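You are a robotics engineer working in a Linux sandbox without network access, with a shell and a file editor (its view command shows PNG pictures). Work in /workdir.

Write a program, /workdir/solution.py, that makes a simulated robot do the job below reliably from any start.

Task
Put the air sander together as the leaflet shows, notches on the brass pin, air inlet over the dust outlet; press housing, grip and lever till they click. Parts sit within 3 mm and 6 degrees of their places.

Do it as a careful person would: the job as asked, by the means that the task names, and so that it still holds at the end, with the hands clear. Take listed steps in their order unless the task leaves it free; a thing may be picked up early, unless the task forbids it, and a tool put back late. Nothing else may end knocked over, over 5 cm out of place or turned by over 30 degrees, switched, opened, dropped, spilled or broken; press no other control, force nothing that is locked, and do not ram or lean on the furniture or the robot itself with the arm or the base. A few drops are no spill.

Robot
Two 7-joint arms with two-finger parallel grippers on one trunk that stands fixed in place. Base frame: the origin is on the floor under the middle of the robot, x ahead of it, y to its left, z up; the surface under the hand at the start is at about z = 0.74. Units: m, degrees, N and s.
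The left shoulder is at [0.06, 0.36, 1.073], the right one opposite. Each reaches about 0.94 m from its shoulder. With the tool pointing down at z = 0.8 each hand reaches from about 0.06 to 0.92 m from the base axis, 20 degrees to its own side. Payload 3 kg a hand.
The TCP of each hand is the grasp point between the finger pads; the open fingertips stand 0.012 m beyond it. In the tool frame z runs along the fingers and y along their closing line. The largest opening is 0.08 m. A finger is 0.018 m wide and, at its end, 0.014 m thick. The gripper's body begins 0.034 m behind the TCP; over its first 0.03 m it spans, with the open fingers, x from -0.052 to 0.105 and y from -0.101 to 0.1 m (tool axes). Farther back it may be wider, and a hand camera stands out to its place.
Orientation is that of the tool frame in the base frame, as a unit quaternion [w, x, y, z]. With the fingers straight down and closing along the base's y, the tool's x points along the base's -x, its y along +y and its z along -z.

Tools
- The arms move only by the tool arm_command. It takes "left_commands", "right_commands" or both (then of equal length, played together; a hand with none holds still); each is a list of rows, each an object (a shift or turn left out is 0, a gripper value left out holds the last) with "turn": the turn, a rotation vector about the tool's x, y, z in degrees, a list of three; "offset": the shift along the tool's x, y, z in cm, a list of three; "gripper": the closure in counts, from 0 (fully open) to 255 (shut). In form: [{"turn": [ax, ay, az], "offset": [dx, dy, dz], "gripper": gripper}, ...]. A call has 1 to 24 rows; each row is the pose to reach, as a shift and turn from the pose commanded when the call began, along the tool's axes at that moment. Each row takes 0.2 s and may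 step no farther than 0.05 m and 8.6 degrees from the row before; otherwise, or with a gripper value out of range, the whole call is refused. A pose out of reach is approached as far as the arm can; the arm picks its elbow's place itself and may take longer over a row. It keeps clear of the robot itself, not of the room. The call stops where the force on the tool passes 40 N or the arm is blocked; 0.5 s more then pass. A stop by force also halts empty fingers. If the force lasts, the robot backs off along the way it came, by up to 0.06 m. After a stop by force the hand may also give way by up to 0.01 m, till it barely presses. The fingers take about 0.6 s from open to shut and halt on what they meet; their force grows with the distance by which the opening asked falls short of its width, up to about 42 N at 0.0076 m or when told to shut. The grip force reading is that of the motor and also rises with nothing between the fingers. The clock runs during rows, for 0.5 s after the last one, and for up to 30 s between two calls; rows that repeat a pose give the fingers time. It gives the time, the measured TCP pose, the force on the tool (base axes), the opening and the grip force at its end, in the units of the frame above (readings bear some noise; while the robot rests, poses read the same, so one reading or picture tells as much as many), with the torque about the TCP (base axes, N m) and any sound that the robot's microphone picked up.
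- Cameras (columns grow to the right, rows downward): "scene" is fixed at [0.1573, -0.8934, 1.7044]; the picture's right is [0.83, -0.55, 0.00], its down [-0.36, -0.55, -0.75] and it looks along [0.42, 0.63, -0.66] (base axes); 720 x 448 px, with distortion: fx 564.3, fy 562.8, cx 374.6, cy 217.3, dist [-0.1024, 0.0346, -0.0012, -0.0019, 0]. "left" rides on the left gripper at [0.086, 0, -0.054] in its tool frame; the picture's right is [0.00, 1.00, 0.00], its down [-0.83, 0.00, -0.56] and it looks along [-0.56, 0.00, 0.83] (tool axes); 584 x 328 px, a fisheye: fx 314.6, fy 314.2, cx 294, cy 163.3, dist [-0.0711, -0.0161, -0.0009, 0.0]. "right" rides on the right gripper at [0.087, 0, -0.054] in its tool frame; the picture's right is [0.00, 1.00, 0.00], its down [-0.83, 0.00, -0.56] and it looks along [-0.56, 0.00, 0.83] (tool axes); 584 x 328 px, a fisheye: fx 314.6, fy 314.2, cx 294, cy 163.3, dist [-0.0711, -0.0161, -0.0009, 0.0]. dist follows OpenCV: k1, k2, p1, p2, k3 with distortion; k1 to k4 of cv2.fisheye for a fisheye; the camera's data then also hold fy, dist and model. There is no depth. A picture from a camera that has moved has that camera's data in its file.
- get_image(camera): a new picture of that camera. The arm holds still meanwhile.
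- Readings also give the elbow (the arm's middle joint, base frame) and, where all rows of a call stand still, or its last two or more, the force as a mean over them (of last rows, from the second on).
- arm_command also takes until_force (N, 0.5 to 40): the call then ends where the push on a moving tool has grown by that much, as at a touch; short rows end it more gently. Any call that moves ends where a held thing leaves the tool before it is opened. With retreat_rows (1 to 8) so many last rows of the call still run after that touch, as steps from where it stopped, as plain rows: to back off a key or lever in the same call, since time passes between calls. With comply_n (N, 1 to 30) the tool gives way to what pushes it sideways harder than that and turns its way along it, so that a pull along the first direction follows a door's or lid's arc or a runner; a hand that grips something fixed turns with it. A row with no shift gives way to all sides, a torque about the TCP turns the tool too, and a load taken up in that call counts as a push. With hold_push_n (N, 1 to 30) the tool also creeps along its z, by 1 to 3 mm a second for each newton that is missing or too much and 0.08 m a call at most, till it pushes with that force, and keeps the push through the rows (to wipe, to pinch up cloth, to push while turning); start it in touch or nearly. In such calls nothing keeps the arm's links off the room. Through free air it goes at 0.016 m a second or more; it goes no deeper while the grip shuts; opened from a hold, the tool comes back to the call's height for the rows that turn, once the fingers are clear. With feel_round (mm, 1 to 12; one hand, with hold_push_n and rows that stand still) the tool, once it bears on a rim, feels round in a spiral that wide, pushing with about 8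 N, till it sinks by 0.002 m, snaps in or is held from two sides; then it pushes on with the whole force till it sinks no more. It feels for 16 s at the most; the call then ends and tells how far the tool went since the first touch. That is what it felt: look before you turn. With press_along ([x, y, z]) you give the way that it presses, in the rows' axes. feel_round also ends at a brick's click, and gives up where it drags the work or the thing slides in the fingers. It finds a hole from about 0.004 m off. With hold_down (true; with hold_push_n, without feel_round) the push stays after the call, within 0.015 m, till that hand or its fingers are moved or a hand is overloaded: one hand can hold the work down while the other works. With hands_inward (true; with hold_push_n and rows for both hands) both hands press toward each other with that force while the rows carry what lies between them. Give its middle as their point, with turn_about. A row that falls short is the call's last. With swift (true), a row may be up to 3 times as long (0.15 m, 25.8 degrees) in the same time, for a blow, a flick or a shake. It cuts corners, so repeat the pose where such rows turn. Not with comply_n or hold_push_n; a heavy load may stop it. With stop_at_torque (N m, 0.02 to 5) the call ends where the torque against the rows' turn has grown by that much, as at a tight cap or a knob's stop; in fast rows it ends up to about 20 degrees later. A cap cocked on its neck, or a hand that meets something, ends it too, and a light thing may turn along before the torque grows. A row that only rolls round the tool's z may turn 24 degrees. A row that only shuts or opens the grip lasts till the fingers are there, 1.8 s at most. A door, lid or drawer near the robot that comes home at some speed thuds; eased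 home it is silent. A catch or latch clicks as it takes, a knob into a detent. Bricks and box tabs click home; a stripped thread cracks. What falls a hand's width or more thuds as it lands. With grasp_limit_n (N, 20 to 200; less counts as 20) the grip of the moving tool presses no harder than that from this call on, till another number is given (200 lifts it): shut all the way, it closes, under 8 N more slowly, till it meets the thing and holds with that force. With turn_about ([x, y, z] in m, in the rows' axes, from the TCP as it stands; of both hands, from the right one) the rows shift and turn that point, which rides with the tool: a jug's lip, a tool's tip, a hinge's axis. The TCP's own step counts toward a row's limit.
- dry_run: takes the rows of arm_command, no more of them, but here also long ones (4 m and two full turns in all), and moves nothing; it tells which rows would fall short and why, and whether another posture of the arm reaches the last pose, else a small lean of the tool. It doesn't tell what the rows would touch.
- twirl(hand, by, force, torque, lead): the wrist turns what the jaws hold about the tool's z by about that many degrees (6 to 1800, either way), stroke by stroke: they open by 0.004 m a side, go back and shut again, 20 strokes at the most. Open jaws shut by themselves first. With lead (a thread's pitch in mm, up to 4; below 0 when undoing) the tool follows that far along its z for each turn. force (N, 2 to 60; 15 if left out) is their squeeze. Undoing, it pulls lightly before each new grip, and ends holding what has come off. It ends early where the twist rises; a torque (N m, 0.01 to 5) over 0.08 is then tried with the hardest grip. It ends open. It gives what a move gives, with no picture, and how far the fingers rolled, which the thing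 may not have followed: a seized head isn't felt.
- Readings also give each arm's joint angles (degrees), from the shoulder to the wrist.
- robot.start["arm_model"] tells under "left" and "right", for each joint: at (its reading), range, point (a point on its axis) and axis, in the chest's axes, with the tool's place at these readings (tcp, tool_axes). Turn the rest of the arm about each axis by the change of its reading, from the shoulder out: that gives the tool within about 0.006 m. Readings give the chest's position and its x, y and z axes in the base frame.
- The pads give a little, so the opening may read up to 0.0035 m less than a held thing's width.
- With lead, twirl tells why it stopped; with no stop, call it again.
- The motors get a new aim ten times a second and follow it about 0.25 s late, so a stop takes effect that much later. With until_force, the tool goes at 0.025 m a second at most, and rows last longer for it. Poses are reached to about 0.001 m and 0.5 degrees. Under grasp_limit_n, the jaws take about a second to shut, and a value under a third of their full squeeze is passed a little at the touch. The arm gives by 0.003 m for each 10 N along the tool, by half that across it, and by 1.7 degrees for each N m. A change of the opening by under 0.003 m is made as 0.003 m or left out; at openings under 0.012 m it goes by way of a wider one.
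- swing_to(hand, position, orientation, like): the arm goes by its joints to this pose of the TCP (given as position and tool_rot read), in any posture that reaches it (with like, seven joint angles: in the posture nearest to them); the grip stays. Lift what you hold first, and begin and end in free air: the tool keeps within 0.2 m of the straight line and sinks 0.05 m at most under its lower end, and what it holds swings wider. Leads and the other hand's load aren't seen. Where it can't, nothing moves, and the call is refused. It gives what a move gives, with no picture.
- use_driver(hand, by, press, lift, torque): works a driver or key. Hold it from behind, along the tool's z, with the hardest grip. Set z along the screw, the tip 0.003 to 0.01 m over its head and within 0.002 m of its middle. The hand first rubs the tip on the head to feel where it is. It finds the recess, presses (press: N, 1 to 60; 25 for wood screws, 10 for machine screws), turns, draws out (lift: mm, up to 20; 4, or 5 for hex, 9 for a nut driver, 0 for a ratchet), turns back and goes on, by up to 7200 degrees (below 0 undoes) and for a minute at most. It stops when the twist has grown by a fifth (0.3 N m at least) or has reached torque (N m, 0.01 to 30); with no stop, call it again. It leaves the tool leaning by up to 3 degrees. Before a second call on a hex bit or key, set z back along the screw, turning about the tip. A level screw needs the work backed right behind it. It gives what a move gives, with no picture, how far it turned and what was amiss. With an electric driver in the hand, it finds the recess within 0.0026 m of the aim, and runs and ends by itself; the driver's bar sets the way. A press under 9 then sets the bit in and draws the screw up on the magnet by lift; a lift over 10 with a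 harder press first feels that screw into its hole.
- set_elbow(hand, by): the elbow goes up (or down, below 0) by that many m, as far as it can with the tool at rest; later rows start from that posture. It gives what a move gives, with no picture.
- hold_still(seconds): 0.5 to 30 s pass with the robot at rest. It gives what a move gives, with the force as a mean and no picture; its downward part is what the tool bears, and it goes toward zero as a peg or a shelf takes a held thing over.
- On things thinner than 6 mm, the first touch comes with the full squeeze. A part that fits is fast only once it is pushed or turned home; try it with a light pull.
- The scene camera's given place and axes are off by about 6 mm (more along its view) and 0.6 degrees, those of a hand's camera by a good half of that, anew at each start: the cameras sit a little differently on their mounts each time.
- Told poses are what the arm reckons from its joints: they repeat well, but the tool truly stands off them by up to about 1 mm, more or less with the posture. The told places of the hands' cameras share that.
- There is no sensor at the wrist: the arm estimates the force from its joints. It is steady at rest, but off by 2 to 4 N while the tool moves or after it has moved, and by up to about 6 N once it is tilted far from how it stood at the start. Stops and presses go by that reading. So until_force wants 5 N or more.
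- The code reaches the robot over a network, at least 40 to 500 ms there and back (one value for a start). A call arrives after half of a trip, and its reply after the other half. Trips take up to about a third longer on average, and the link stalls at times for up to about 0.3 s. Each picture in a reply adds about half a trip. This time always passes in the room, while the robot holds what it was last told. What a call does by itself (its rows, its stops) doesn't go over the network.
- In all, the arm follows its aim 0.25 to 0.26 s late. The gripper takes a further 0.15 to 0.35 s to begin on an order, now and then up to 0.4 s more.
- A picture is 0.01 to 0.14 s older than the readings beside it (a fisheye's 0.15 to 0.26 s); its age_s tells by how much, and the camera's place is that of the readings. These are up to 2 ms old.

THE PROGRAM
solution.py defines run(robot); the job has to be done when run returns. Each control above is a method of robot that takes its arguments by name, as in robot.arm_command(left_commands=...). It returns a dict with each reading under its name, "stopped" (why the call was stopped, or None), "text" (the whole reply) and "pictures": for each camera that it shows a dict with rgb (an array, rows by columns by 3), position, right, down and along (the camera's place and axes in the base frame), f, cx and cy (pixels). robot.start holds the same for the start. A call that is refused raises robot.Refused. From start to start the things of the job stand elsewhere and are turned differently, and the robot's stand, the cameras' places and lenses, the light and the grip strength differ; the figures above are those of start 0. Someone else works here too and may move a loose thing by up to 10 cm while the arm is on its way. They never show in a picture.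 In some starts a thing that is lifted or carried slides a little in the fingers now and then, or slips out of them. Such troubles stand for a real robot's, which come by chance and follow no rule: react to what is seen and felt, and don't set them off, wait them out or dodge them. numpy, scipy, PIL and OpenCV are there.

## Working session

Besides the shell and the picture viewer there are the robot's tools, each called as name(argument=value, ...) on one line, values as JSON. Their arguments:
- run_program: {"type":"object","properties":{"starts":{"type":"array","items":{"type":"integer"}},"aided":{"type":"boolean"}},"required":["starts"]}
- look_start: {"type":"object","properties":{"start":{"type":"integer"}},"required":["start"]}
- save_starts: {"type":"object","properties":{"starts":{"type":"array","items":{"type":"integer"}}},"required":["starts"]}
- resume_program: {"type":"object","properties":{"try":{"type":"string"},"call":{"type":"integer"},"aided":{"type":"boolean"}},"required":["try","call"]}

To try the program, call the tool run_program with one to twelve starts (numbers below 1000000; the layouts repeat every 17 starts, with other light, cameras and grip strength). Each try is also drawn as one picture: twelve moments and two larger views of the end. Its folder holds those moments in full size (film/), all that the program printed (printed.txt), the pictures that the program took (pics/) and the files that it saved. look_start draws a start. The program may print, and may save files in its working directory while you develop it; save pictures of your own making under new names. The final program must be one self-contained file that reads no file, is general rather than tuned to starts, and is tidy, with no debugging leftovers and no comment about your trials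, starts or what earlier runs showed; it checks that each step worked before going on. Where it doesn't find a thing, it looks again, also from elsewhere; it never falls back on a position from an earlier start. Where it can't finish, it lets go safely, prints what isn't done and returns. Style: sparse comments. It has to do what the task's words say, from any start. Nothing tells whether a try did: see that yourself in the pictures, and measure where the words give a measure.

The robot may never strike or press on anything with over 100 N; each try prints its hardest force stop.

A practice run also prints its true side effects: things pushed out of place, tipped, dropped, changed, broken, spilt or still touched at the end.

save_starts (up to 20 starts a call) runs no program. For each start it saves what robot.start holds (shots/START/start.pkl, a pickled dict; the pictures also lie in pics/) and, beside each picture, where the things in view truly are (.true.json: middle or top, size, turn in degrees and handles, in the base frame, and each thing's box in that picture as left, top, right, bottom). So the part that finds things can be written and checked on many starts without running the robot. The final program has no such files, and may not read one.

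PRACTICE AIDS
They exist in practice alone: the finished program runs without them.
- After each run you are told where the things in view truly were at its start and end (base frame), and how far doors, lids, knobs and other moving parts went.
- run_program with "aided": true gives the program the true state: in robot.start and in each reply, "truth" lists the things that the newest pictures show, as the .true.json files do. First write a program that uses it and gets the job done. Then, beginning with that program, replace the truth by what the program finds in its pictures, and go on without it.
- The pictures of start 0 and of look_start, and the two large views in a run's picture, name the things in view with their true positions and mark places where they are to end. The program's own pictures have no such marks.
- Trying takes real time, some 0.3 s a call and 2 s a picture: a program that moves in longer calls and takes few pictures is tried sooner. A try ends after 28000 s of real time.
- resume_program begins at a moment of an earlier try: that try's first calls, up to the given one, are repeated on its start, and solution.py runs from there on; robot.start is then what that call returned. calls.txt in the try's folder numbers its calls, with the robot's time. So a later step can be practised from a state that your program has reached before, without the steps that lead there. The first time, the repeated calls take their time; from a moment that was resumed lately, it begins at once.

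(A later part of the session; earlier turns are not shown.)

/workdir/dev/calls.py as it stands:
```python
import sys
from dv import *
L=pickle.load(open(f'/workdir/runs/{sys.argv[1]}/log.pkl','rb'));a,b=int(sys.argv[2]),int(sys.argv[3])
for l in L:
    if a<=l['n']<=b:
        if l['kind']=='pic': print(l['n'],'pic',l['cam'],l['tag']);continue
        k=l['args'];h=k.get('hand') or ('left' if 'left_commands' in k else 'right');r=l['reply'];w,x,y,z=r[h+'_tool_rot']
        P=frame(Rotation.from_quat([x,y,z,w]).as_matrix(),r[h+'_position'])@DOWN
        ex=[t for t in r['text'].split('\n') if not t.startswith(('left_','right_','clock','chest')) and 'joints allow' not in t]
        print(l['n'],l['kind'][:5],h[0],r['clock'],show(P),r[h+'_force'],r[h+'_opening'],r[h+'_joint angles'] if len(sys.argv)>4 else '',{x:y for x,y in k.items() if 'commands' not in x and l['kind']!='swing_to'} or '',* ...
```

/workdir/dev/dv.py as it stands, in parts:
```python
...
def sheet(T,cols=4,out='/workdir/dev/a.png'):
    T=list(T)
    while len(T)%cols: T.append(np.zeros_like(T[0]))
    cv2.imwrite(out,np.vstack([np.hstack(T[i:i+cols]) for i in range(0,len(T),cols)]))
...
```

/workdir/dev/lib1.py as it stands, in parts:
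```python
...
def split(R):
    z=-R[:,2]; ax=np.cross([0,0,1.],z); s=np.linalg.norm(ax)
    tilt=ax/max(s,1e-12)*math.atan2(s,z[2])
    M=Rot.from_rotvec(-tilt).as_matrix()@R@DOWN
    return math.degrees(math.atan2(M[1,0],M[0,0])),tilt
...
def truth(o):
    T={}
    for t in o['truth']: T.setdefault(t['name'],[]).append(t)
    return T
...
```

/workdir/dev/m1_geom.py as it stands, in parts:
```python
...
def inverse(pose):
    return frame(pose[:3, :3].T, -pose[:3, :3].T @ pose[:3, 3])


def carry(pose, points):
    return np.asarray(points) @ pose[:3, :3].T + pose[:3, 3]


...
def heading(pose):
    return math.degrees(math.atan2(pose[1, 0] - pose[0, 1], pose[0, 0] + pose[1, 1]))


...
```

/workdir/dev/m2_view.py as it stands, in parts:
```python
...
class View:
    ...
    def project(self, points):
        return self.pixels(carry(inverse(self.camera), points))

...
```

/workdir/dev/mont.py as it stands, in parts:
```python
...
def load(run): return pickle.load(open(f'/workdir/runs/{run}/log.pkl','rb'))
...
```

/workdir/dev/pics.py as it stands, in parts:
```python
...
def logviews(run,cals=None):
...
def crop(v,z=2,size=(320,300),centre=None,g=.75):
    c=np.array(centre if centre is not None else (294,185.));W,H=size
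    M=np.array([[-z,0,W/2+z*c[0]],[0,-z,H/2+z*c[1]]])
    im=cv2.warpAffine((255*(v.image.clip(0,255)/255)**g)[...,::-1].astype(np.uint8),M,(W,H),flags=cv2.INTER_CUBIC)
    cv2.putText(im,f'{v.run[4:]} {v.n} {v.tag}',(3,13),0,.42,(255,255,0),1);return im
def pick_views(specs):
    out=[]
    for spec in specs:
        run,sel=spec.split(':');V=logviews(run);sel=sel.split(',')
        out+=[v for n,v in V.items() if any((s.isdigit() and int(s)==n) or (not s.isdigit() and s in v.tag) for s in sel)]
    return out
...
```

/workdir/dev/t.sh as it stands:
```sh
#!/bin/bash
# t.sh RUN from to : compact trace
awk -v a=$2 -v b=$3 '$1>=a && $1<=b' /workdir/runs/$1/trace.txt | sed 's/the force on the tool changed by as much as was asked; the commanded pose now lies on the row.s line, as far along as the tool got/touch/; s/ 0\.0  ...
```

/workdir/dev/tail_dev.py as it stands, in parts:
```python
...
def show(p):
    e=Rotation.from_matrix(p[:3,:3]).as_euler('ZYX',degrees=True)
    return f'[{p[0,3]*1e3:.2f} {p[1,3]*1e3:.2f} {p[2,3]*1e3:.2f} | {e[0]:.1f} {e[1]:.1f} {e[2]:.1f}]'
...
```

```bash
cd /workdir/dev; ./t.sh 017_start15 165 420 | grep -v "base_edges\|lambda\|rotor_edges\|aim_point\|fitted_edges" | head -100; python3 - <<'E'
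from pics import *
V=logviews('017_start6');W=logviews('017_start15')
for X,ns in ((V,range(210,250)),(W,range(165,215))):
  for n in ns:
    if n in X: print(n,X[n].tag,[(t['centre'],t.get('tilt')) for t in X[n].truth if t['name'] in('rotor vane','vane stand')])
E
```

```text
 169 = lower 1.50 13 -> 1.15
 171 > advance cylinder
 171 > examine cylinder
 172 = examine -> [698.87 17.57 790.56 | -92.1 0.2 -0.1]
 172 > advance vane 1
 172 > inspect vane[825.18 -111.20 746.30 | 94.3]
 183 settle vane -> ([826.52 -112.11 746.30 | 94.3] 1.00)
 183 > pick vane[826.52 -112.11 746.30 | 94.3] right Grip([-3.00 3.48 29.26 | 0.0 0.0 -8.0] 180)
 187 settle vane -> ([826.81 -112.77 746.30 | 94.0] 1.00)
 187 foot [826.81 -112.77 746.30 | 94.0] -> [826.81 -112.77 746.30 | 94.0]
 190 = lower 2.50 7 [-0.14 -0.01 0.99] -> 0.13
 192 > insert right vane 1 180
 202 = lower 1.00 7 -> -0.47
 204 > advance vane 1
 204 > examine vane 1
 209 = examine -> [696.78 2.34 791.04 | -92.6]
 209 > advance vane 2
 209 > inspect vane[829.31 -157.79 746.30 | 95.4]
 214 settle vane -> ([820.69 -136.96 746.30 | 95.3] 0.83)
 218 settle vane -> ([813.74 -146.05 746.30 | 95.4] 0.64)
 218 fallen vane -> ([839.50 -125.76 742.12 | -8.7 -0.4 91.3] 0.22)
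 218 fallen vane -> ([837.26 -129.24 747.47 | -14.5 0.5 89.9] 0.32)
 218 fallen vane -> ([830.90 -143.38 740.00 | -1.3] 0.13)
 222 settle vane -> ([827.86 -122.96 746.30 | 95.1] 0.59)
 222 fallen vane -> ([830.96 -150.04 741.42 | 3.4 0.0 90.0] 0.07)
 222 fallen vane -> ([829.01 -146.41 747.74 | 3.2 0.1 90.1] 0.07)
 222 fallen vane -> ([828.20 -154.38 740.00 | 76.0] 0.06)
 222 > search vane [ 0.83 -0.16 0.76]
 226 > inspect vane[822.24 -135.48 746.30 | 95.4]
 229 settle vane -> ([820.59 -133.70 746.30 | 95.4] 0.87)
 233 settle vane -> ([815.22 -143.44 746.30 | 95.4] 0.46)
 233 fallen vane -> ([819.20 -125.87 742.19 | 69.5 -0.1 89.8] 0.50)
 233 fallen vane -> ([817.41 -127.05 748.25 | 70.5 0.3 91.8] 0.93)
 233 fallen vane -> ([820.60 -130.98 740.00 | 115.7] 0.27)
 233 > make_way vane[817.41 -127.05 748.25 | 70.5 0.3 91.8] vane 2
 233 X make_way Trouble('the vane 2 cannot be reached')
 233 X advance Trouble('the vane 2 cannot be reached')
 233 > advance vane 2
 233 > inspect vane[832.00 -197.83 746.30 | 95.5]
 237 settle vane -> ([831.78 -191.21 746.30 | 95.4] 1.00)
 237 > pick vane[831.78 -191.21 746.30 | 95.4] right Grip([-3.00 3.48 29.26 | 0.0 0.0 -8.0] 180)
 241 settle vane -> ([831.90 -191.39 746.30 | 95.2] 1.00)
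 241 foot [831.90 -191.39 746.30 | 95.2] -> [831.90 -191.39 746.30 | 95.2]
 244 = lower 2.50 7 [-0.14 -0.01 0.99] -> -0.45
 246 > insert right vane 2 180
 255 = lower 1.00 7 -> 0.21
 257 > advance vane 2
 257 > examine vane 2
 262 = examine -> [711.56 11.41 788.68 | -20.9]
 262 > advance vane 3
 262 > inspect vane[836.36 -237.46 746.30 | 95.5]
 267 settle vane -> ([834.39 -231.81 746.30 | 95.5] 1.00)
 267 > pick vane[834.39 -231.81 746.30 | 95.5] right Grip([-3.00 1.74 29.44 | 0.0 0.0 -4.0] 180)
 271 settle vane -> ([835.35 -231.56 746.30 | 95.3] 1.00)
 271 foot [835.35 -231.56 746.30 | 95.3] -> [835.35 -231.56 746.30 | 95.3]
 274 = lower 2.50 7 [-0.07 -0.01 1. ] -> -0.16
 276 > insert right vane 3 180
 280 ! stopped (right hand): the held thing left the tool; the commanded pose is now the measured one heard: thud
 280 X insert Dropped('the vane has slipped out of the fingers')
 280 X advance Dropped('the vane has slipped out of the fingers')
 280 > advance vane 3
 280 > examine vane 3
 291 > search vane [ 0.74 -0.07 0.94]
 295 > inspect vane[835.51 -269.34 746.30 | 95.3]
 299 settle vane -> ([838.16 -270.53 746.30 | 95.2] 1.00)
 299 > pick vane[838.16 -270.53 746.30 | 95.2] right Grip([-3.00 1.74 29.44 | 0.0 0.0 -4.0] 180)
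 303 settle vane -> ([838.91 -271.10 746.30 | 95.1] 1.00)
 303 foot [838.91 -271.10 746.30 | 95.1] -> [838.91 -271.10 746.30 | 95.1]
 306 = lower 2.50 7 [-0.07 -0.01 1. ] -> 0.41
 308 > insert right vane 3 180
 318 = lower 1.00 7 -> 0.55
 320 > advance vane 3
 320 > examine vane 3
 325 = examine -> [685.91 13.08 790.53 | -164.6]
 325 > advance vane 4
 325 > inspect vane[840.04 -276.12 746.30 | 95.4]
 330 settle vane -> ([834.79 -272.37 746.30 | 95.4] 0.00)
 334 > inspect vane[815.93 -159.69 746.30 | 95.3]
 339 settle vane -> ([818.91 -154.95 746.30 | 95.3] 0.00)
 343 settle vane -> ([812.46 -146.43 746.30 | 95.2] 0.46)
 343 fallen vane -> ([827.83 -121.27 741.45 | 31.1 -0.2 89.0] 0.16)
 343 fallen vane -> ([829.71 -125.71 747.78 | 8.5 0.6 89.4] 0.12)
 343 fallen vane -> ([829.59 -143.62 740.00 | -9.4] 0.13)
 347 settle vane -> ([826.42 -146.08 746.30 | 94.9] 0.72)
 347 fallen vane -> ([806.12 -154.38 741.41 | 98.1 0.0 90.0] 0.03)
 347 fallen vane -> ([795.37 -145.37 747.42 | 11.5 -0.5 90.2] 0.18)
 347 fallen vane -> ([804.29 -156.70 740.00 | 20.1] 0.03)
 347 > search vane [ 0.82 -0.16 0.76]
 352 > inspect vane[734.11 -61.92 747.00 | 0.0 0.0 90.0]
 359 fallen vane -> ([730.73 -61.09 741.62 | 36.7 3.6 90.3] 0.94)
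 359 fallen vane -> ([728.56 -62.80 746.70 | 35.1 3.7 89.5] 0.68)
 359 fallen vane -> ([734.41 -87.32 740.00 | 126.5] 0.17)
 359 > pick vane[730.73 -61.09 741.62 | 36.7 3.6 90.3] right Grip([0.00 10.60 25.00 | 90.0 90.0 0.0] 0)
 363 settle vane -> ([729.34 -61.05 741.62 | 36.7 3.6 90.3] 0.99)
 367 = lower 1.00 7 [0.05 0.03 1. ] -> 3.20
 367 X pick Trouble('the hand met something on its way to the vane')
 367 X advance Trouble('the hand met something on its way to the vane')
 367 > advance vane 4
 367 > inspect vane[729.34 -61.05 741.62 | 36.7 3.6 90.3]
 376 fallen vane -> ([730.07 -61.40 741.42 | 36.9 3.0 90.0] 0.88)
217 find/inspect [([0.83, -0.053, 0.759], 0), ([0.831, -0.093, 0.759], 0), ([0.832, -0.133, 0.759], 0), ([0.833, -0.173, 0.759], 0), ([0.834, -0.213, 0.759], 0), ([0.832, -0.133, 0.747], 0)]
221 advance/pick [([0.83, -0.053, 0.759], 0), ([0.831, -0.093, 0.759], 0), ([0.832, -0.133, 0.759], 0), ([0.833, -0.173, 0.759], 0), ([0.834, -0.213, 0.759], 0), ([0.832, -0.133, 0.747], 0)]
232 insert/aim_point [([0.654, 0.04, 0.873], 0), ([0.758, -0.082, 0.745], 90), ([0.829, -0.131, 0.759], 0), ([0.831, -0.171, 0.759], 0), ([0.834, -0.211, 0.759], 0), ([0.829, -0.131, 0.747], 0)]
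238 advance/examine [([0.653, 0.037, 0.803], 0), ([0.758, -0.082, 0.745], 90), ([0.829, -0.131, 0.759], 0), ([0.831, -0.171, 0.759], 0), ([0.834, -0.211, 0.759], 0), ([0.829, -0.131, 0.747], 0)]
242 advance/examine [([0.653, 0.037, 0.803], 0), ([0.758, -0.082, 0.745], 90), ([0.829, -0.131, 0.759], 0), ([0.831, -0.171, 0.759], 0), ([0.834, -0.211, 0.759], 0), ([0.829, -0.131, 0.747], 0)]
247 find/inspect [([0.653, 0.037, 0.803], 0), ([0.758, -0.082, 0.745], 90), ([0.829, -0.131, 0.759], 0), ([0.831, -0.171, 0.759], 0), ([0.834, -0.211, 0.759], 0), ([0.829, -0.131, 0.747], 0)]
165 insert/aim_point [([0.827, -0.112, 0.759], 0), ([0.83, -0.152, 0.759], 0), ([0.833, -0.192, 0.747], 0)]
172 advance/examine [([0.827, -0.112, 0.759], 0), ([0.833, -0.192, 0.747], 0)]
183 find/inspect [([0.827, -0.112, 0.759], 0), ([0.83, -0.152, 0.759], 0), ([0.833, -0.192, 0.759], 0), ([0.837, -0.231, 0.759], 0), ([0.84, -0.271, 0.759], 0), ([0.833, -0.192, 0.747], 0)]
187 advance/pick [([0.827, -0.112, 0.759], 0), ([0.83, -0.152, 0.759], 0), ([0.833, -0.192, 0.759], 0), ([0.837, -0.231, 0.759], 0), ([0.84, -0.271, 0.759], 0), ([0.833, -0.192, 0.747], 0)]
198 insert/aim_point [([0.698, 0.005, 0.873], 0), ([0.829, -0.131, 0.747], 90), ([0.832, -0.191, 0.759], 0), ([0.832, -0.191, 0.747], 0)]
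205 advance/examine [([0.697, 0.004, 0.803], 0), ([0.829, -0.131, 0.747], 90), ([0.832, -0.191, 0.759], 0), ([0.832, -0.191, 0.747], 0)]
209 advance/examine [([0.697, 0.004, 0.803], 0), ([0.829, -0.131, 0.747], 90), ([0.832, -0.191, 0.759], 0), ([0.836, -0.231, 0.759], 0), ([0.84, -0.27, 0.759], 0), ([0.832, -0.191, 0.747], 0)]
214 find/inspect [([0.697, 0.004, 0.803], 0), ([0.829, -0.131, 0.747], 90), ([0.832, -0.191, 0.759], 0), ([0.836, -0.231, 0.759], 0), ([0.84, -0.27, 0.759], 0), ([0.832, -0.191, 0.747], 0)]
```

```bash
cd /workdir/dev; python3 calls.py 017_start6 221 232 | cut -c1-200; python3 calls.py 017_start15 187 198 | cut -c1-200; python3 calls.py 017_start15 241 250 | cut -c1-200;  python3 - <<'E'
from pics import *
vs=pick_views(['017_start6:217,221,247,367','017_start15:183,187,214,233'])
P=[(.83,-.06,.76)]*3+[(.758,-.082,.745)]+[(.827,-.12,.76)]*4
sheet([crop(v,3,(400,450),v.project(np.array([p]))[0]) for v,p in zip(vs,P)],4)
E
```

```text
221 pic right advance/pick
222 arm_c r 436.6 [819.10 -57.60 800.90 | 91.6 -0.1 -11.0] [-0.6, -1.0, 0.7] 0.0285  
223 arm_c r 438.7 [820.60 -57.90 795.40 | 91.6 -0.1 -11.0] [-1.2, -0.8, 2.0] 0.0285  
224 arm_c r 441.5 [824.30 -57.60 775.40 | 91.6 -0.1 -11.0] [-1.1, -0.9, 1.7] 0.0285  {'until_force': 7}
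225 arm_c r 443.3 [824.40 -57.60 775.80 | 91.6 -0.1 -11.0] [0.0, -0.4, 1.5] 0.0019  
226 arm_c r 445.8 [817.30 -57.80 815.00 | 91.6 -0.1 -11.0] [1.4, -0.7, 0.0] 0.0019  
227 arm_c r 447.6 [809.00 -58.30 854.20 | 91.6 -0.1 -11.0] [-1.7, -0.8, -1.6] 0.0019  
228 arm_c r 449.3 [809.60 -57.90 940.30 | 91.6 -0.1 -11.0] [-1.7, 0.2, 0.5] 0.0019  
229 swing r 450.9 [727.20 -8.70 940.20 | 93.7 0.0 -5.0] [-1.2, -0.6, 0.0] 0.0019  
230 swing r 452.2 [654.00 34.50 939.80 | 95.5 -0.2 -0.1] [-1.0, -1.4, -0.3] 0.0019  
231 arm_c r 454.4 [653.90 35.20 890.00 | 95.5 -0.1 0.1] [-2.7, -0.7, 3.0] 0.0019  
232 pic right insert/aim_point
187 pic right advance/pick
188 arm_c r 292.8 [819.40 -116.30 801.10 | 94.3 -0.0 -8.1] [-2.0, -1.5, 1.4] 0.0282  
189 arm_c r 294.6 [820.80 -116.00 795.20 | 94.3 -0.0 -8.1] [-2.4, -1.8, 2.2] 0.0282  
190 arm_c r 297.0 [823.40 -116.50 775.90 | 94.3 -0.0 -8.1] [-0.9, -1.4, 2.1] 0.0282  {'until_force': 7}
191 arm_c r 298.2 [823.50 -116.40 776.10 | 93.9 -0.0 -8.1] [-0.3, -2.1, 2.2] 0.0021  
192 arm_c r 300.4 [818.10 -116.30 815.60 | 93.7 -0.1 -8.1] [-1.0, -0.8, -1.4] 0.0021  
193 arm_c r 301.8 [812.50 -116.80 854.40 | 93.7 -0.1 -8.1] [-0.5, -2.1, 0.2] 0.0021  
194 arm_c r 303.2 [812.10 -116.60 939.80 | 93.7 -0.1 -8.1] [-0.5, -0.3, -0.3] 0.0021  
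195 swing r 304.2 [758.10 -61.70 939.60 | 91.2 -0.2 -4.5] [-0.3, -0.2, 1.2] 0.0021  
196 swing r 305.2 [697.20 0.00 939.50 | 87.7 -0.3 -0.2] [1.6, -2.3, 1.0] 0.0021  
197 arm_c r 307.0 [697.50 0.20 890.00 | 87.7 -0.3 -0.3] [0.3, -1.6, 2.0] 0.0021  
198 pic right insert/aim_point
241 pic right advance/pick
242 arm_c r 379.6 [825.20 -195.40 801.40 | 95.1 0.1 -7.9] [-1.9, -1.3, 1.7] 0.0287  
243 arm_c r 381.5 [825.90 -194.80 795.50 | 95.2 0.1 -7.9] [-2.5, -2.0, 1.6] 0.0287  
244 arm_c r 383.9 [828.40 -194.60 775.30 | 95.2 0.1 -7.9] [-0.9, -0.6, 2.5] 0.0287  {'until_force': 7}
245 arm_c r 385.3 [828.60 -194.60 775.50 | 95.2 0.0 -8.0] [-0.3, -0.8, 2.5] 0.0021  
246 arm_c r 387.4 [823.30 -195.50 815.00 | 95.2 0.1 -7.9] [-1.2, -2.0, -0.8] 0.0021  
247 arm_c r 388.9 [817.20 -195.60 854.80 | 95.2 0.1 -7.9] [-1.1, -0.4, -0.1] 0.0021  
248 arm_c r 390.3 [817.90 -195.30 940.60 | 95.2 0.0 -8.0] [-1.2, -0.1, -0.3] 0.0021  
249 swing r 391.7 [765.60 -92.20 940.20 | 127.1 2.3 -3.4] [-0.3, -0.7, 1.4] 0.0021  
250 swing r 393.0 [713.30 10.60 940.10 | 159.2 0.1 -0.0] [-0.7, -1.4, -0.2] 0.0021  
```

View /workdir/dev/a.png

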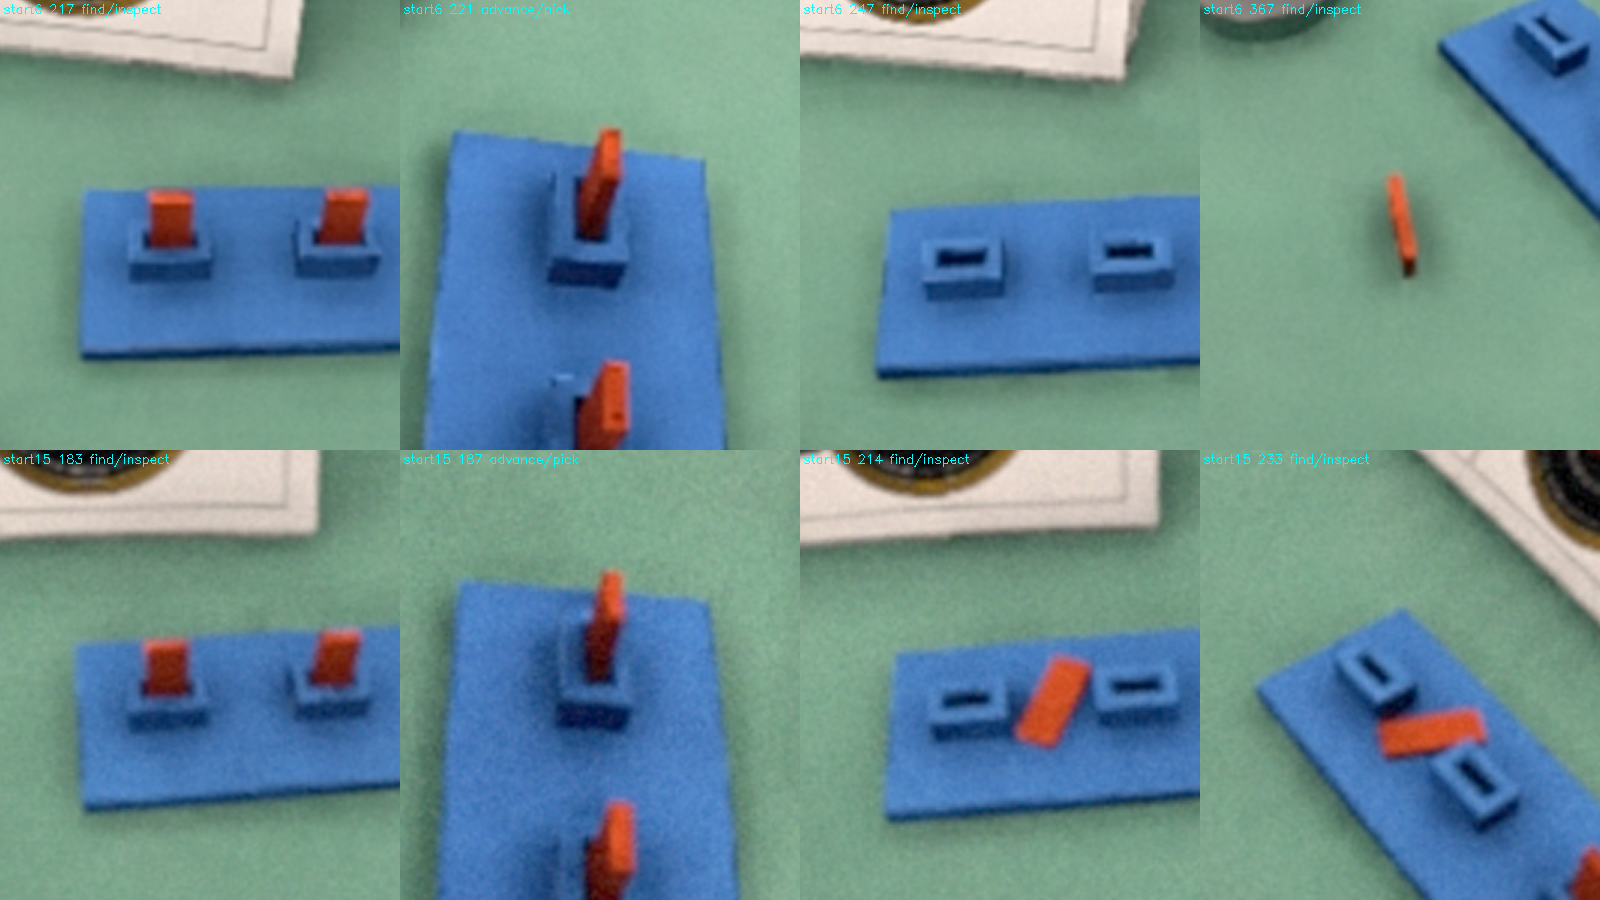

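```bash
cd /workdir/dev; cat > slips.py <<'E'
import sys,pickle,numpy as np,glob
for run in sys.argv[1:]:
    L=pickle.load(open(f'{run}/log.pkl','rb'));last=None
    for i,l in enumerate(L):
        if l['kind']=='pic': continue
        r=l['reply'];k=l['args'];h=k.get('hand') or ('left' if 'left_commands' in k else 'right')
        if r['stopped'] and 'left the tool' in r['stopped'] and not any('gripper' in x for x in k.get(h+'_commands',[])):
            p=np.array(r[h+'_position']);after=None
            prev=[m for m in L[:i] if m['kind']!='pic'][-1]['reply']
            w=prev[h+'_opening']*1e3
            name='rotor vane' if w<12 else None
            seen=[]
            for m in L[i:i+80]:
                if m['kind']=='pic' and m.get('truth'):
                    seen=[t for t in m['truth'] if np.linalg.norm(np.array(t['centre'][:2])-p[:2])<.08 and (t['name']==name if name else t['name'] not in('rotor vane','sander base'))]
                    if seen: break
            print(run.split('/')[-1],l['n'],l['tag'],l['kind'][:5],f'w{w:.0f}',p.round(3),'thud' in r['text'],[(t['name'][:9],t['centre'],t['tilt']) for t in seen if name is None or t['tilt']>3 or t['centre'][2]<.757 or t['centre'][2]>.805])
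E
python3 slips.py ../runs/015_* ../runs/017_* | cut -c1-260; n=$(grep -m1 "hand_over" ../runs/017_start9/trace.txt | awk '{print $1}'); ./t.sh 017_start9 $((n-25)) $((n+45))
```

```text
015_start3 245 insert/aim_point swing w47 [0.573 0.222 0.943] True [('end plate', [0.579, 0.229, 0.745], 0)]
015_start3 467 insert/aim_point swing w2 [ 0.657 -0.113  0.94 ] True [('rotor van', [0.691, -0.097, 0.741], 90)]
017_start10 336 advance/pick arm_c w2 [ 0.463 -0.151  0.81 ] False [('rotor van', [0.464, -0.148, 0.753], 1)]
017_start10 962 work/put_aside arm_c w58 [0.585 0.282 0.817] False [('palm grip', [0.584, 0.282, 0.749], 0)]
017_start11 608 insert/aim_point swing w2 [0.453 0.16  0.941] True [('rotor van', [0.439, 0.236, 0.745], 90)]
017_start13 203 insert/aim_point arm_c w2 [ 0.705 -0.147  0.856] False [('rotor van', [0.707, -0.143, 0.759], 8)]
017_start13 580 insert/aim_point swing w2 [ 0.586 -0.075  0.941] True [('rotor van', [0.595, -0.117, 0.753], 0)]
017_start13 673 advance/pick arm_c w2 [ 0.679 -0.305  0.816] False []
017_start15 280 insert/aim_point swing w2 [ 0.738 -0.074  0.94 ] True [('rotor van', [0.737, -0.071, 0.741], 90)]
017_start3 187 insert/aim_point arm_c w47 [0.632 0.284 0.941] True [('motor cyl', [0.632, 0.284, 0.753], 0)]
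017_start3 307 insert/aim_point arm_c w47 [0.491 0.327 0.919] False [('motor cyl', [0.501, 0.338, 0.753], 0)]
017_start7 443 insert/aim_point arm_c w2 [0.417 0.191 0.85 ] False [('rotor van', [0.417, 0.187, 0.753], 0)]
017_start7 560 insert/aim_point arm_c w23 [0.753 0.138 0.834] False [('ball bear', [0.754, 0.138, 0.744], 0)]
017_start9 949 work/put_aside swing w2 [0.418 0.085 0.94 ] True []
017_start9 1087 work/put_aside swing w2 [0.424 0.081 0.941] True [('rotor van', [0.435, 0.006, 0.745], 90), ('rotor van', [0.413, 0.077, 0.741], 90)]
1140 fallen vane -> ([430.82 20.06 741.90 | 2.5 -0.6 90.1] 0.39)
1140 fallen vane -> ([437.12 17.19 748.40 | 2.6 0.4 89.9] 0.44)
1140 fallen vane -> ([443.44 -5.45 740.00 | 88.9] 0.18)
1140 > search vane [0.43 0. 0.75]
1145 > inspect vane[410.63 85.66 747.00 | 0.0 0.0 90.0]
1153 fallen vane -> ([400.86 72.97 742.06 | 107.2 0.6 92.1] 0.95)
1153 fallen vane -> ([399.82 71.68 745.94 | 106.1 0.0 89.5] 0.72)
1153 fallen vane -> ([406.46 62.61 740.00 | 17.2] 0.17)
1153 > pick vane[400.86 72.97 742.06 | 107.2 0.6 92.1] right Grip([0.00 10.60 0.00 | -90.0 -90.0 0.0] 0)
1157 settle vane -> ([400.58 73.59 742.06 | 106.8 0.6 92.1] 1.00)
1160 = lower 1.00 7 [0.03 0.02 1. ] -> 1.88
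1162 > hand_over right vane 4
1171 fit vane_edges view1171 d [-0.91 0.14 -0.17 | 0.0] 0.45
1172 X hand_over Trouble('the vane is not to be seen in the other hand')
1172 X advance Trouble('the vane is not to be seen in the other hand')
1172 > put_aside right
1178 = lower 1.00 6 -> 5.04
1180 > advance vane 4
1180 > inspect vane[392.00 116.00 741.40 | 179.9 -0.0 90.0]
1189 fallen vane -> ([392.49 142.01 741.45 | -0.8 0.9 89.0] 0.99)
1189 fallen vane -> ([392.33 139.72 745.76 | -0.7 0.5 87.8] 0.63)
1189 fallen vane -> ([392.33 120.54 740.00 | 41.1] 0.44)
1189 > pick vane[392.49 142.01 741.45 | -0.8 0.9 89.0] right Grip([0.00 10.60 25.00 | 90.0 90.0 0.0] 0)
1193 settle vane -> ([392.25 141.69 741.45 | -0.5 0.9 89.0] 1.00)
1196 = lower 1.00 7 [0.02 0.02 1. ] -> 1.76
1198 > hand_over right vane 4
1207 fit vane_edges view1207 d [-0.36 0.37 -0.14 | 0.0] 0.82
```

```bash
cd /workdir/dev; ./t.sh 017_start9 1207 1260 | head -30; python3 calls.py 017_start9 1198 1222 | cut -c1-170; python3 - <<'E'
from pics import *
V=logviews('017_start9')
ns=[n for n in V if 'hand_over' in V[n].tag]+[n for n in V if 1208<n<1240 and 'aim' in V[n].tag][:1]
print(ns)
sheet([crop(V[n],1.3,(760,420),(292,164)) for n in ns[:4]],2)
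E
```

```text
1207 fit vane_edges view1207 d [-0.36 0.37 -0.14 | 0.0] 0.82
1209 fit vane_edges view1207 d [-0.50 0.05 0.16 | 0.0] 0.89
1214 = lower 1.50 7 [0. 0.71 0.71] -> 0.56
1217 = hand_over -> (left Grip([-3.00 0.00 29.50 | 0.0] 180))
1217 > insert left vane 4 180
1225 fit <lambda> view1225 d [0.63 -0.09 0.00 | 0.0] 1.00
1225 fit base_edges view1225 d [-0.60 -0.09 0.00 | 0.2] 1.00
1225 fit rotor_edges view1225 d [0.12 0.19 0.00 | 0.2] 1.00
1225 = aim_point -> [534.14 -52.51 790.00 | -109.4]
1228 = lower 1.00 7 -> 3.74
1231 fit <lambda> view1231 d [-0.00 -0.02 0.00 | 0.0] 1.00
1231 fit base_edges view1231 d [0.18 0.33 0.00 | 0.1] 1.00
1231 fit rotor_edges view1231 d [0.03 0.02 0.00 | -0.1] 1.00
1231 = aim_point -> [534.51 -52.68 790.00 | -109.4]
1234 = lower 1.00 7 -> 3.74
1237 fit <lambda> view1237 d [0.04 -0.01 0.00 | 0.0] 1.00
1237 fit base_edges view1237 d [-0.04 -0.05 0.00 | -0.0] 1.00
1237 fit rotor_edges view1237 d [-0.05 0.03 0.00 | -0.0] 1.00
1237 = aim_point -> [534.48 -52.58 790.00 | -109.4]
1242 = lower 1.00 7 -> 3.74
1245 fit <lambda> view1245 d [-0.05 0.01 0.00 | 0.0] 1.00
1245 fit base_edges view1245 d [-0.19 0.39 0.00 | -0.0] 1.00
1245 fit rotor_edges view1245 d [0.07 -0.04 0.00 | -0.0] 1.00
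1245 = aim_point -> [534.84 -52.44 790.00 | -109.5]
1250 = lower 1.00 7 -> 4.54
1253 fit <lambda> view1253 d [-0.88 -0.01 0.00 | 0.0] 1.00
1253 fit base_edges view1253 d [0.16 -0.35 0.00 | -0.1] 1.00
1253 fit rotor_edges view1253 d [0.04 -0.13 0.00 | 0.1] 1.00
1253 = aim_point -> [534.37 -52.71 790.00 | -109.4]
1258 = lower 1.00 7 -> 3.54
1198 arm_c r 1859.8 [393.40 117.70 790.70 | 89.7 1.2 1.1] [0.4, 1.0, -1.0] 0.0085  
1199 arm_c r 1861.2 [393.90 118.40 831.10 | 89.7 1.2 1.1] [0.0, 1.4, -1.3] 0.0085  
1200 arm_c r 1862.5 [393.10 118.10 940.20 | 89.6 0.9 0.9] [-0.1, 2.8, -1.4] 0.0085  
1201 swing r 1865.0 [450.10 -7.90 1017.70 | 89.4 -45.1 0.3] [-1.8, -0.3, 0.2] 0.0083  
1202 arm_c r 1866.0 [450.10 -8.00 1017.70 | 89.4 -45.1 0.3] [-1.5, -0.3, 0.2] 0.0083  
1203 swing l 1867.4 [381.10 378.60 1078.10 | 0.1 0.0 -14.8] [0.3, 1.2, 2.4] 0.0285  
1204 swing l 1869.1 [415.40 247.80 1108.50 | -0.0 0.1 -30.3] [-0.6, 1.7, 0.6] 0.0285  
1205 swing l 1870.4 [447.00 126.70 1136.70 | -0.0 0.1 -44.7] [-1.8, 0.5, 2.2] 0.0285  
1206 arm_c l 1872.3 [446.90 62.80 1073.30 | -0.1 -0.0 -44.9] [-2.3, 2.3, 2.7] 0.0285  
1207 pic left advance/hand_over
1208 arm_c l 1873.8 [449.40 34.20 1046.30 | -0.1 -0.0 -44.9] [-0.8, 0.9, 2.4] 0.0285  
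1209 pic left advance/hand_over
1210 arm_c l 1875.8 [449.60 26.90 1039.10 | -0.1 -0.0 -44.9] [-1.0, 1.6, 2.3] 0.0285  
1211 arm_c l 1877.5 [450.10 27.90 1038.70 | -0.1 -0.0 -44.9] [-1.6, 0.3, 2.0] 0.0285  
1212 arm_c l 1879.3 [450.30 27.90 1038.50 | -0.1 -0.0 -44.9] [-2.0, 0.7, 2.7] 0.0285  
1213 arm_c l 1881.1 [449.50 27.70 1039.40 | -0.1 -0.0 -44.9] [-1.4, 2.5, 3.6] 0.0285  
1214 arm_c l 1883.7 [449.60 19.60 1030.50 | -0.1 -0.0 -44.9] [-0.8, 2.2, 3.3] 0.0285  {'until_force': 7}
1215 arm_c l 1885.0 [450.00 19.20 1030.50 | -0.1 -0.0 -44.8] [-0.9, 0.5, 2.3] 0.0021  
1216 arm_c r 1886.2 [450.20 -8.10 1017.70 | 89.4 -45.1 0.3] [-3.2, -1.2, -1.0] 0.0304  
1217 arm_c l 1889.0 [450.00 89.60 1101.50 | -0.1 -0.0 -44.9] [-0.9, 1.2, 1.4] 0.0021  
1218 swing r 1890.8 [424.60 -133.40 1025.90 | 62.6 -30.8 14.4] [-1.9, -0.3, 0.8] 0.0304  
1219 swing r 1892.3 [398.80 -259.10 1034.20 | 41.5 -15.4 16.1] [-1.0, 0.9, -1.1] 0.0304  
1220 swing r 1893.8 [375.50 -374.80 1041.50 | 22.6 -4.4 10.5] [-0.9, 2.0, -0.2] 0.0304  
1221 swing r 1895.2 [349.80 -500.00 1049.70 | 0.1 -0.0 0.2] [-0.3, 1.5, -0.5] 0.0304  
1222 swing l 1897.0 [494.10 18.40 1020.40 | -58.6 -19.6 -11.2] [0.9, 1.1, -0.3] 0.0021  
[1171, 1207, 1209, 1225]
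```

View /workdir/dev/a.png

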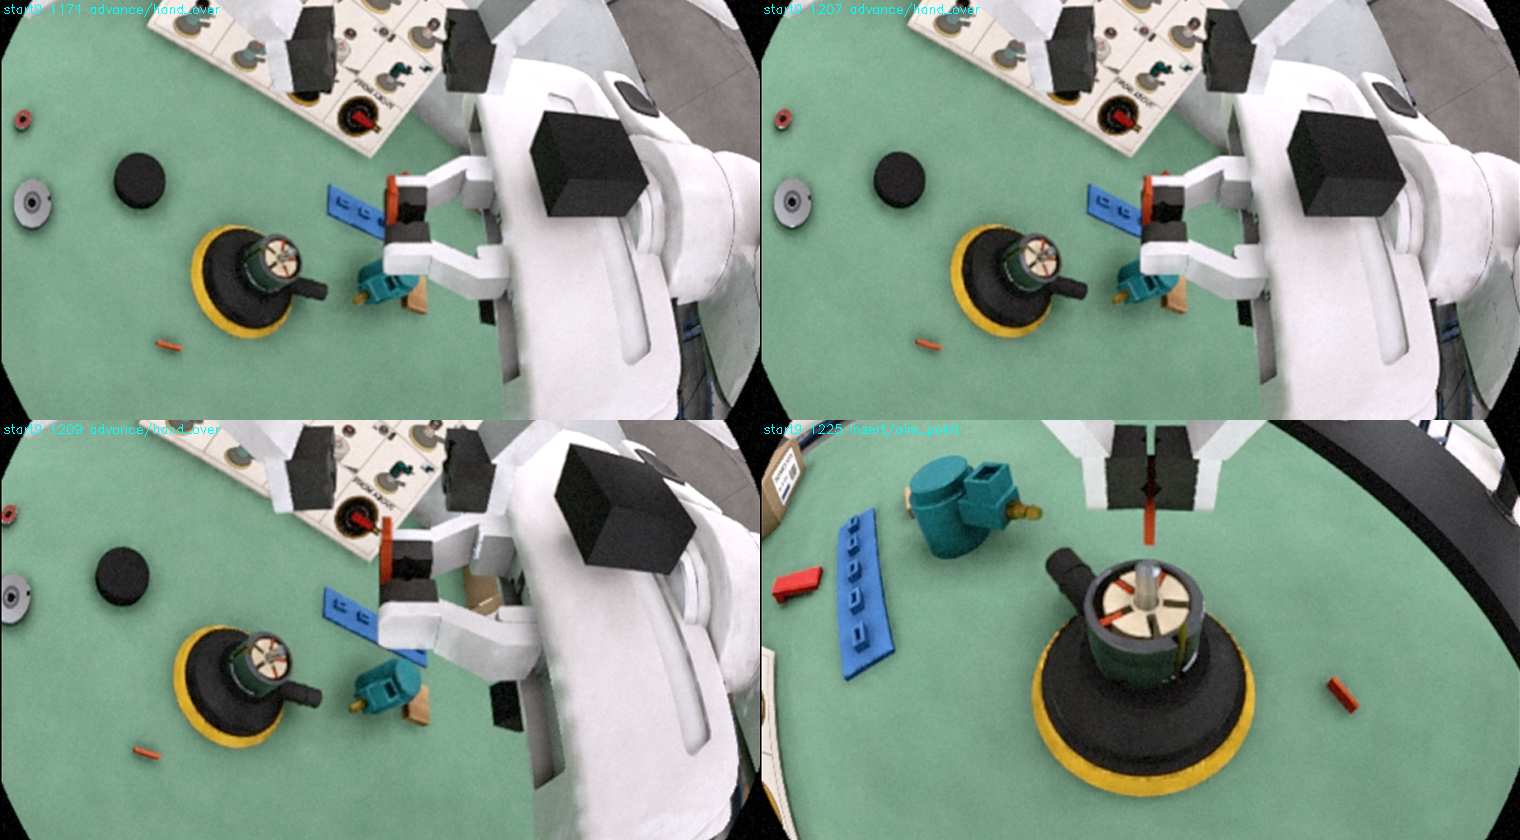

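```bash
cd /workdir/dev; ./t.sh 017_start9 1258 1300 | grep -v "base_edges\|rotor_edges" | head -30; python3 - <<'E'
from pics import *
V=logviews('017_start9')
for n,v in V.items():
    if v.load and v.load[0]=='vane' and (n>1150 or n<260):
        for t in v.truth:
            c=carry(inverse(v.hand),np.array(t['centre']))
            if t['name']=='rotor vane' and np.linalg.norm(c)<.04: print(n,v.side,c*1e3,t['tilt'],t['turn'] if 'turn' in t else t.keys(),heading(v.hand),'held',show(v.load[1]))
E
python3 calls.py 017_start9 1225 1235 | cut -c1-170
```

```text
1258 = lower 1.00 7 -> 3.54
1261 fit <lambda> view1261 d [-0.01 0.02 0.00 | 0.0] 1.00
1261 = aim_point -> [534.39 -52.55 790.00 | -109.3]
1266 = lower 1.00 7 -> 2.84
1268 > advance vane 4
1268 > examine vane 4
1269 fit fitted_edges view1269 d [0.00 0.00 0.00 | 0.0] 0.00
1273 fit fitted_edges view1273 d [0.17 -0.04 0.16 | -0.0] 0.67
1273 = examine -> [533.47 -51.59 792.16 | 70.5]
1273 > advance vane 5
1273 > inspect vane[432.63 17.66 747.00 | 0.0 0.0 90.0]
1281 fallen vane -> ([436.59 16.72 741.20 | 2.1 0.8 89.7] 0.29)
1281 fallen vane -> ([434.98 19.17 746.68 | 6.8 -0.3 88.9] 0.22)
1281 fallen vane -> ([433.97 13.48 740.00 | 96.0] 0.66)
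1285 fallen vane -> ([430.13 17.62 740.52 | 3.1 0.5 89.3] 0.44)
1285 fallen vane -> ([436.63 19.22 747.20 | 3.1 -0.4 89.6] 0.48)
1285 fallen vane -> ([434.54 -0.93 740.00 | 94.5] 0.47)
1285 > search vane [0.43 0.01 0.75]
1293 > survey 
207 right [  3.9    0.12 -17.04] 0 dict_keys(['name', 'centre', 'size', 'yaw', 'tilt', 'foot_top_z']) 95.49233431264877 held [3.10 0.00 -29.68 | -0.2 0.1 -0.1]
248 right [  4.26  -0.08 -16.42] 0 dict_keys(['name', 'centre', 'size', 'yaw', 'tilt', 'foot_top_z']) 94.78962994545859 held [3.03 0.00 -29.24 | 0.2 -0.1 -0.0]
254 right [  3.61  -0.74 -16.62] 0 dict_keys(['name', 'centre', 'size', 'yaw', 'tilt', 'foot_top_z']) 94.79520193783013 held [3.37 0.22 -29.24 | 0.2 -0.1 -0.0]
1225 left [  0.49   0.1  -14.49] 179 dict_keys(['name', 'centre', 'size', 'yaw', 'tilt', 'foot_top_z']) -121.10534019644204 held [3.31 0.00 -30.06 | 0.0 0.0 0.0]
1231 left [  0.31   0.2  -14.09] 179 dict_keys(['name', 'centre', 'size', 'yaw', 'tilt', 'foot_top_z']) -120.85791317806091 held [3.94 -0.09 -30.06 | 0.0 0.0 0.0]
1237 left [  0.22   0.13 -14.59] 180 dict_keys(['name', 'centre', 'size', 'yaw', 'tilt', 'foot_top_z']) -120.67220495969094 held [3.94 -0.11 -30.06 | 0.0 0.0 0.0]
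1245 left [  1.1    0.07 -14.39] 180 dict_keys(['name', 'centre', 'size', 'yaw', 'tilt', 'foot_top_z']) -120.8199497089986 held [3.98 -0.12 -30.06 | 0.0 0.0 0.0]
1253 left [  0.75   0.67 -15.39] 180 dict_keys(['name', 'centre', 'size', 'yaw', 'tilt', 'foot_top_z']) -120.67090032641279 held [3.93 -0.11 -30.06 | 0.0 0.0 0.0]
1261 left [  0.44   0.57 -15.1 ] 180 dict_keys(['name', 'centre', 'size', 'yaw', 'tilt', 'foot_top_z']) -120.71734932923285 held [3.04 -0.12 -30.06 | 0.0 0.0 0.0]
1225 pic left insert/aim_point
1226 arm_c l 1902.1 [535.40 -48.50 854.40 | -109.4 -0.1 -0.1] [0.6, 0.8, 1.5] 0.0021  
1227 arm_c l 1903.9 [535.50 -49.10 847.50 | -109.4 -0.1 -0.1] [-1.7, -0.4, 3.7] 0.0021  
1228 arm_c l 1906.5 [535.80 -49.30 842.60 | -109.5 -0.1 0.1] [-2.4, -0.7, 8.8] 0.0021  {'until_force': 7}
1229 arm_c l 1907.8 [535.60 -48.90 847.30 | -109.4 -0.1 -0.1] [0.9, -0.2, -1.7] 0.0021  
1230 arm_c l 1909.0 [538.00 -50.60 890.90 | -120.9 0.0 0.0] [-0.9, 0.2, 0.1] 0.0021  
1231 pic left insert/aim_point
1232 arm_c l 1910.7 [535.90 -49.00 854.40 | -109.3 -0.2 0.0] [0.6, 1.1, 1.8] 0.0021  
1233 arm_c l 1912.5 [535.90 -49.20 847.40 | -109.4 -0.2 0.0] [-0.2, 0.0, 1.9] 0.0021  
1234 arm_c l 1915.0 [536.20 -49.20 842.60 | -109.4 -0.1 -0.1] [0.9, -0.7, 3.3] 0.0021  {'until_force': 7} stopped in row 9 (left hand): the force on the tool changed by a
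1235 arm_c l 1916.3 [536.20 -49.20 851.00 | -109.4 -0.2 0.0] [-1.4, -0.2, 0.0] 0.0021  
```

```bash
cd /workdir/dev; cat sv.py p1.py | head -70; python3 - <<'E'
from pics import *
V=logviews('017_start15')
print([t for t in V[214].truth if t['name'] in('vane stand','lever rest','rotor vane')])
print(V[214].truth[0].keys(), {t['name'] for v in V.values() for t in v.truth})
E
```

```text
import glob
from pics import *
src=open('/workdir/dev/ex6.py').read();exec(src[:src.index('def calibrate')])
def survey_of(s):
    run=glob.glob(f'/workdir/runs/01[12]_start{s}')[0].split('/')[-1]
    V=list(logviews(run).values());L=pickle.load(open(f'/workdir/runs/{run}/log.pkl','rb'))
    T={}
    for t in L[-1]['truth']+[t for v in V for t in v.truth]:
        if not any(k[0]==t['name'] and np.linalg.norm(np.subtract(k[1],t['centre']))<.005 for k in T): T[(t['name'],tuple(t['centre']))]=t
    return V,list(T.values())
if __name__=='__main__':
    T=[]
    for s in (37,48):
        V,tr=survey_of(s)
        T+=[cv2.resize(v.image.clip(0,255).astype(np.uint8)[::-1,::-1,::-1],None,fx=.9,fy=.9,interpolation=cv2.INTER_AREA) for v in V]
    sheet(T,3)
    for s in range(34,51):
        V,tr=survey_of(s);W=true_poses(tr);lf=[t for t in tr if t['name']=='leaflet']
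        line=f'{s} '
        if lf:
            L=shift(*lf[0]['centre'][:2],.74)@turn(lf[0]['yaw']+90);line+=f"{lf[0]['centre'][:2]} {lf[0]['yaw']} "
            def rel(p): q=inverse(L)@p;return f'({-q[0,3]*1e3-96.5:.0f},{q[1,3]*1e3:.0f})'
            for k,v in sorted(W.items()):
                r=''.join(rel(p) for p in v if abs((inverse(L)@p)[1,3])<.32 and -(inverse(L)@p)[0,3]-.0965<.12)
                if r: line+=' '+k[:3]+r
        print(line)
from sv import *
import time
class Fake:
    start=pickle.load(open('/workdir/shots/0/start.pkl','rb'))
for s in range(34,51):
    V,tr=survey_of(s);W=true_poses(tr);J=Job(Fake())
    for a in J.arms: a.aim=RESTS[a.side]
    J.base=W['base'][0];J.loose=[Thing(k,on_table(k,p[:2,3],heading(p))) for k,v in W.items() if k!='base' for p in v];J.map_bench(V);t=time.time()
    line=f'{s%17} spots {len(J.spots)}'
    for st in STEPS:
        th=min([x for x in J.loose if x.kind==st.kind],key=lambda o:o.pose[0,3]-.2*o.pose[1,3])
        g=J.way_to_take(th,st)
        if g: line+=f' {st.kind[:2]}{g[0].side[0].upper()}'+(f'{lean(th.pose@g[1].pick):.0f}' if st.kind=='vane' else f'{heading(g[1].pick):.0f}' if st.kind=='lever' else '')
        else:
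            g=J.best_grip(th,grips_to_shift(st.kind,th.pose))
            if g: line+=f' *{st.kind}:shift{lean(th.pose@g[1].pick):.0f}w{g[1].width}*'
            else:
                b=[o.kind for o in J.loose if o is not th and o.kind!='vane' and J.way_to_take(th,st,(o,))];line+=f' *{st.kind}:blocked{b}*'
        J.loose.remove(th);J.stack.append((st.kind,st.seat))
    print(line,f'{time.time()-t:.1f}s')
[{'name': 'rotor vane', 'centre': [0.697, 0.004, 0.803], 'size': [0.01, 0.003, 0.025], 'yaw': -92.0, 'tilt': 0, 'foot_top_z': [0.79, 0.815]}, {'name': 'rotor vane', 'centre': [0.829, -0.131, 0.747], 'size': [0.01, 0.003, 0.025], 'yaw': 71.0, 'tilt': 90, 'foot_top_z': [0.746, 0.749]}, {'name': 'rotor vane', 'centre': [0.832, -0.191, 0.759], 'size': [0.01, 0.003, 0.025], 'yaw': -85.0, 'tilt': 0, 'foot_top_z': [0.746, 0.771]}, {'name': 'rotor vane', 'centre': [0.836, -0.231, 0.759], 'size': [0.01, 0.003, 0.025], 'yaw': -85.0, 'tilt': 0, 'foot_top_z': [0.746, 0.771]}, {'name': 'rotor vane', 'centre': [0.84, -0.27, 0.759], 'size': [0.01, 0.003, 0.025], 'yaw': -85.0, 'tilt': 0, 'foot_top_z': [0.746, 0.771]}, {'name': 'vane stand', 'centre': [0.832, -0.191, 0.747], 'size': [0.203, 0.048, 0.015], 'yaw': -85.0, 'tilt': 0, 'foot_top_z': [0.74, 0.755]}, {'name': 'lever rest', 'centre': [0.75, -0.285, 0.747], 'size': [0.044, 0.06, 0.014], 'yaw': -90.0, 'tilt': 0, 'foot_top_z': [0.74, 0.754]}]
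dict_keys(['name', 'centre', 'size', 'yaw', 'tilt', 'foot_top_z']) {'lever rest', 'leaflet', 'end plate', 'vane stand', 'parts box', 'sander base', 'ball bearing', 'throttle lever', 'slotted rotor', 'palm grip', 'sander housing', 'rotor vane', 'motor cylinder'}
```

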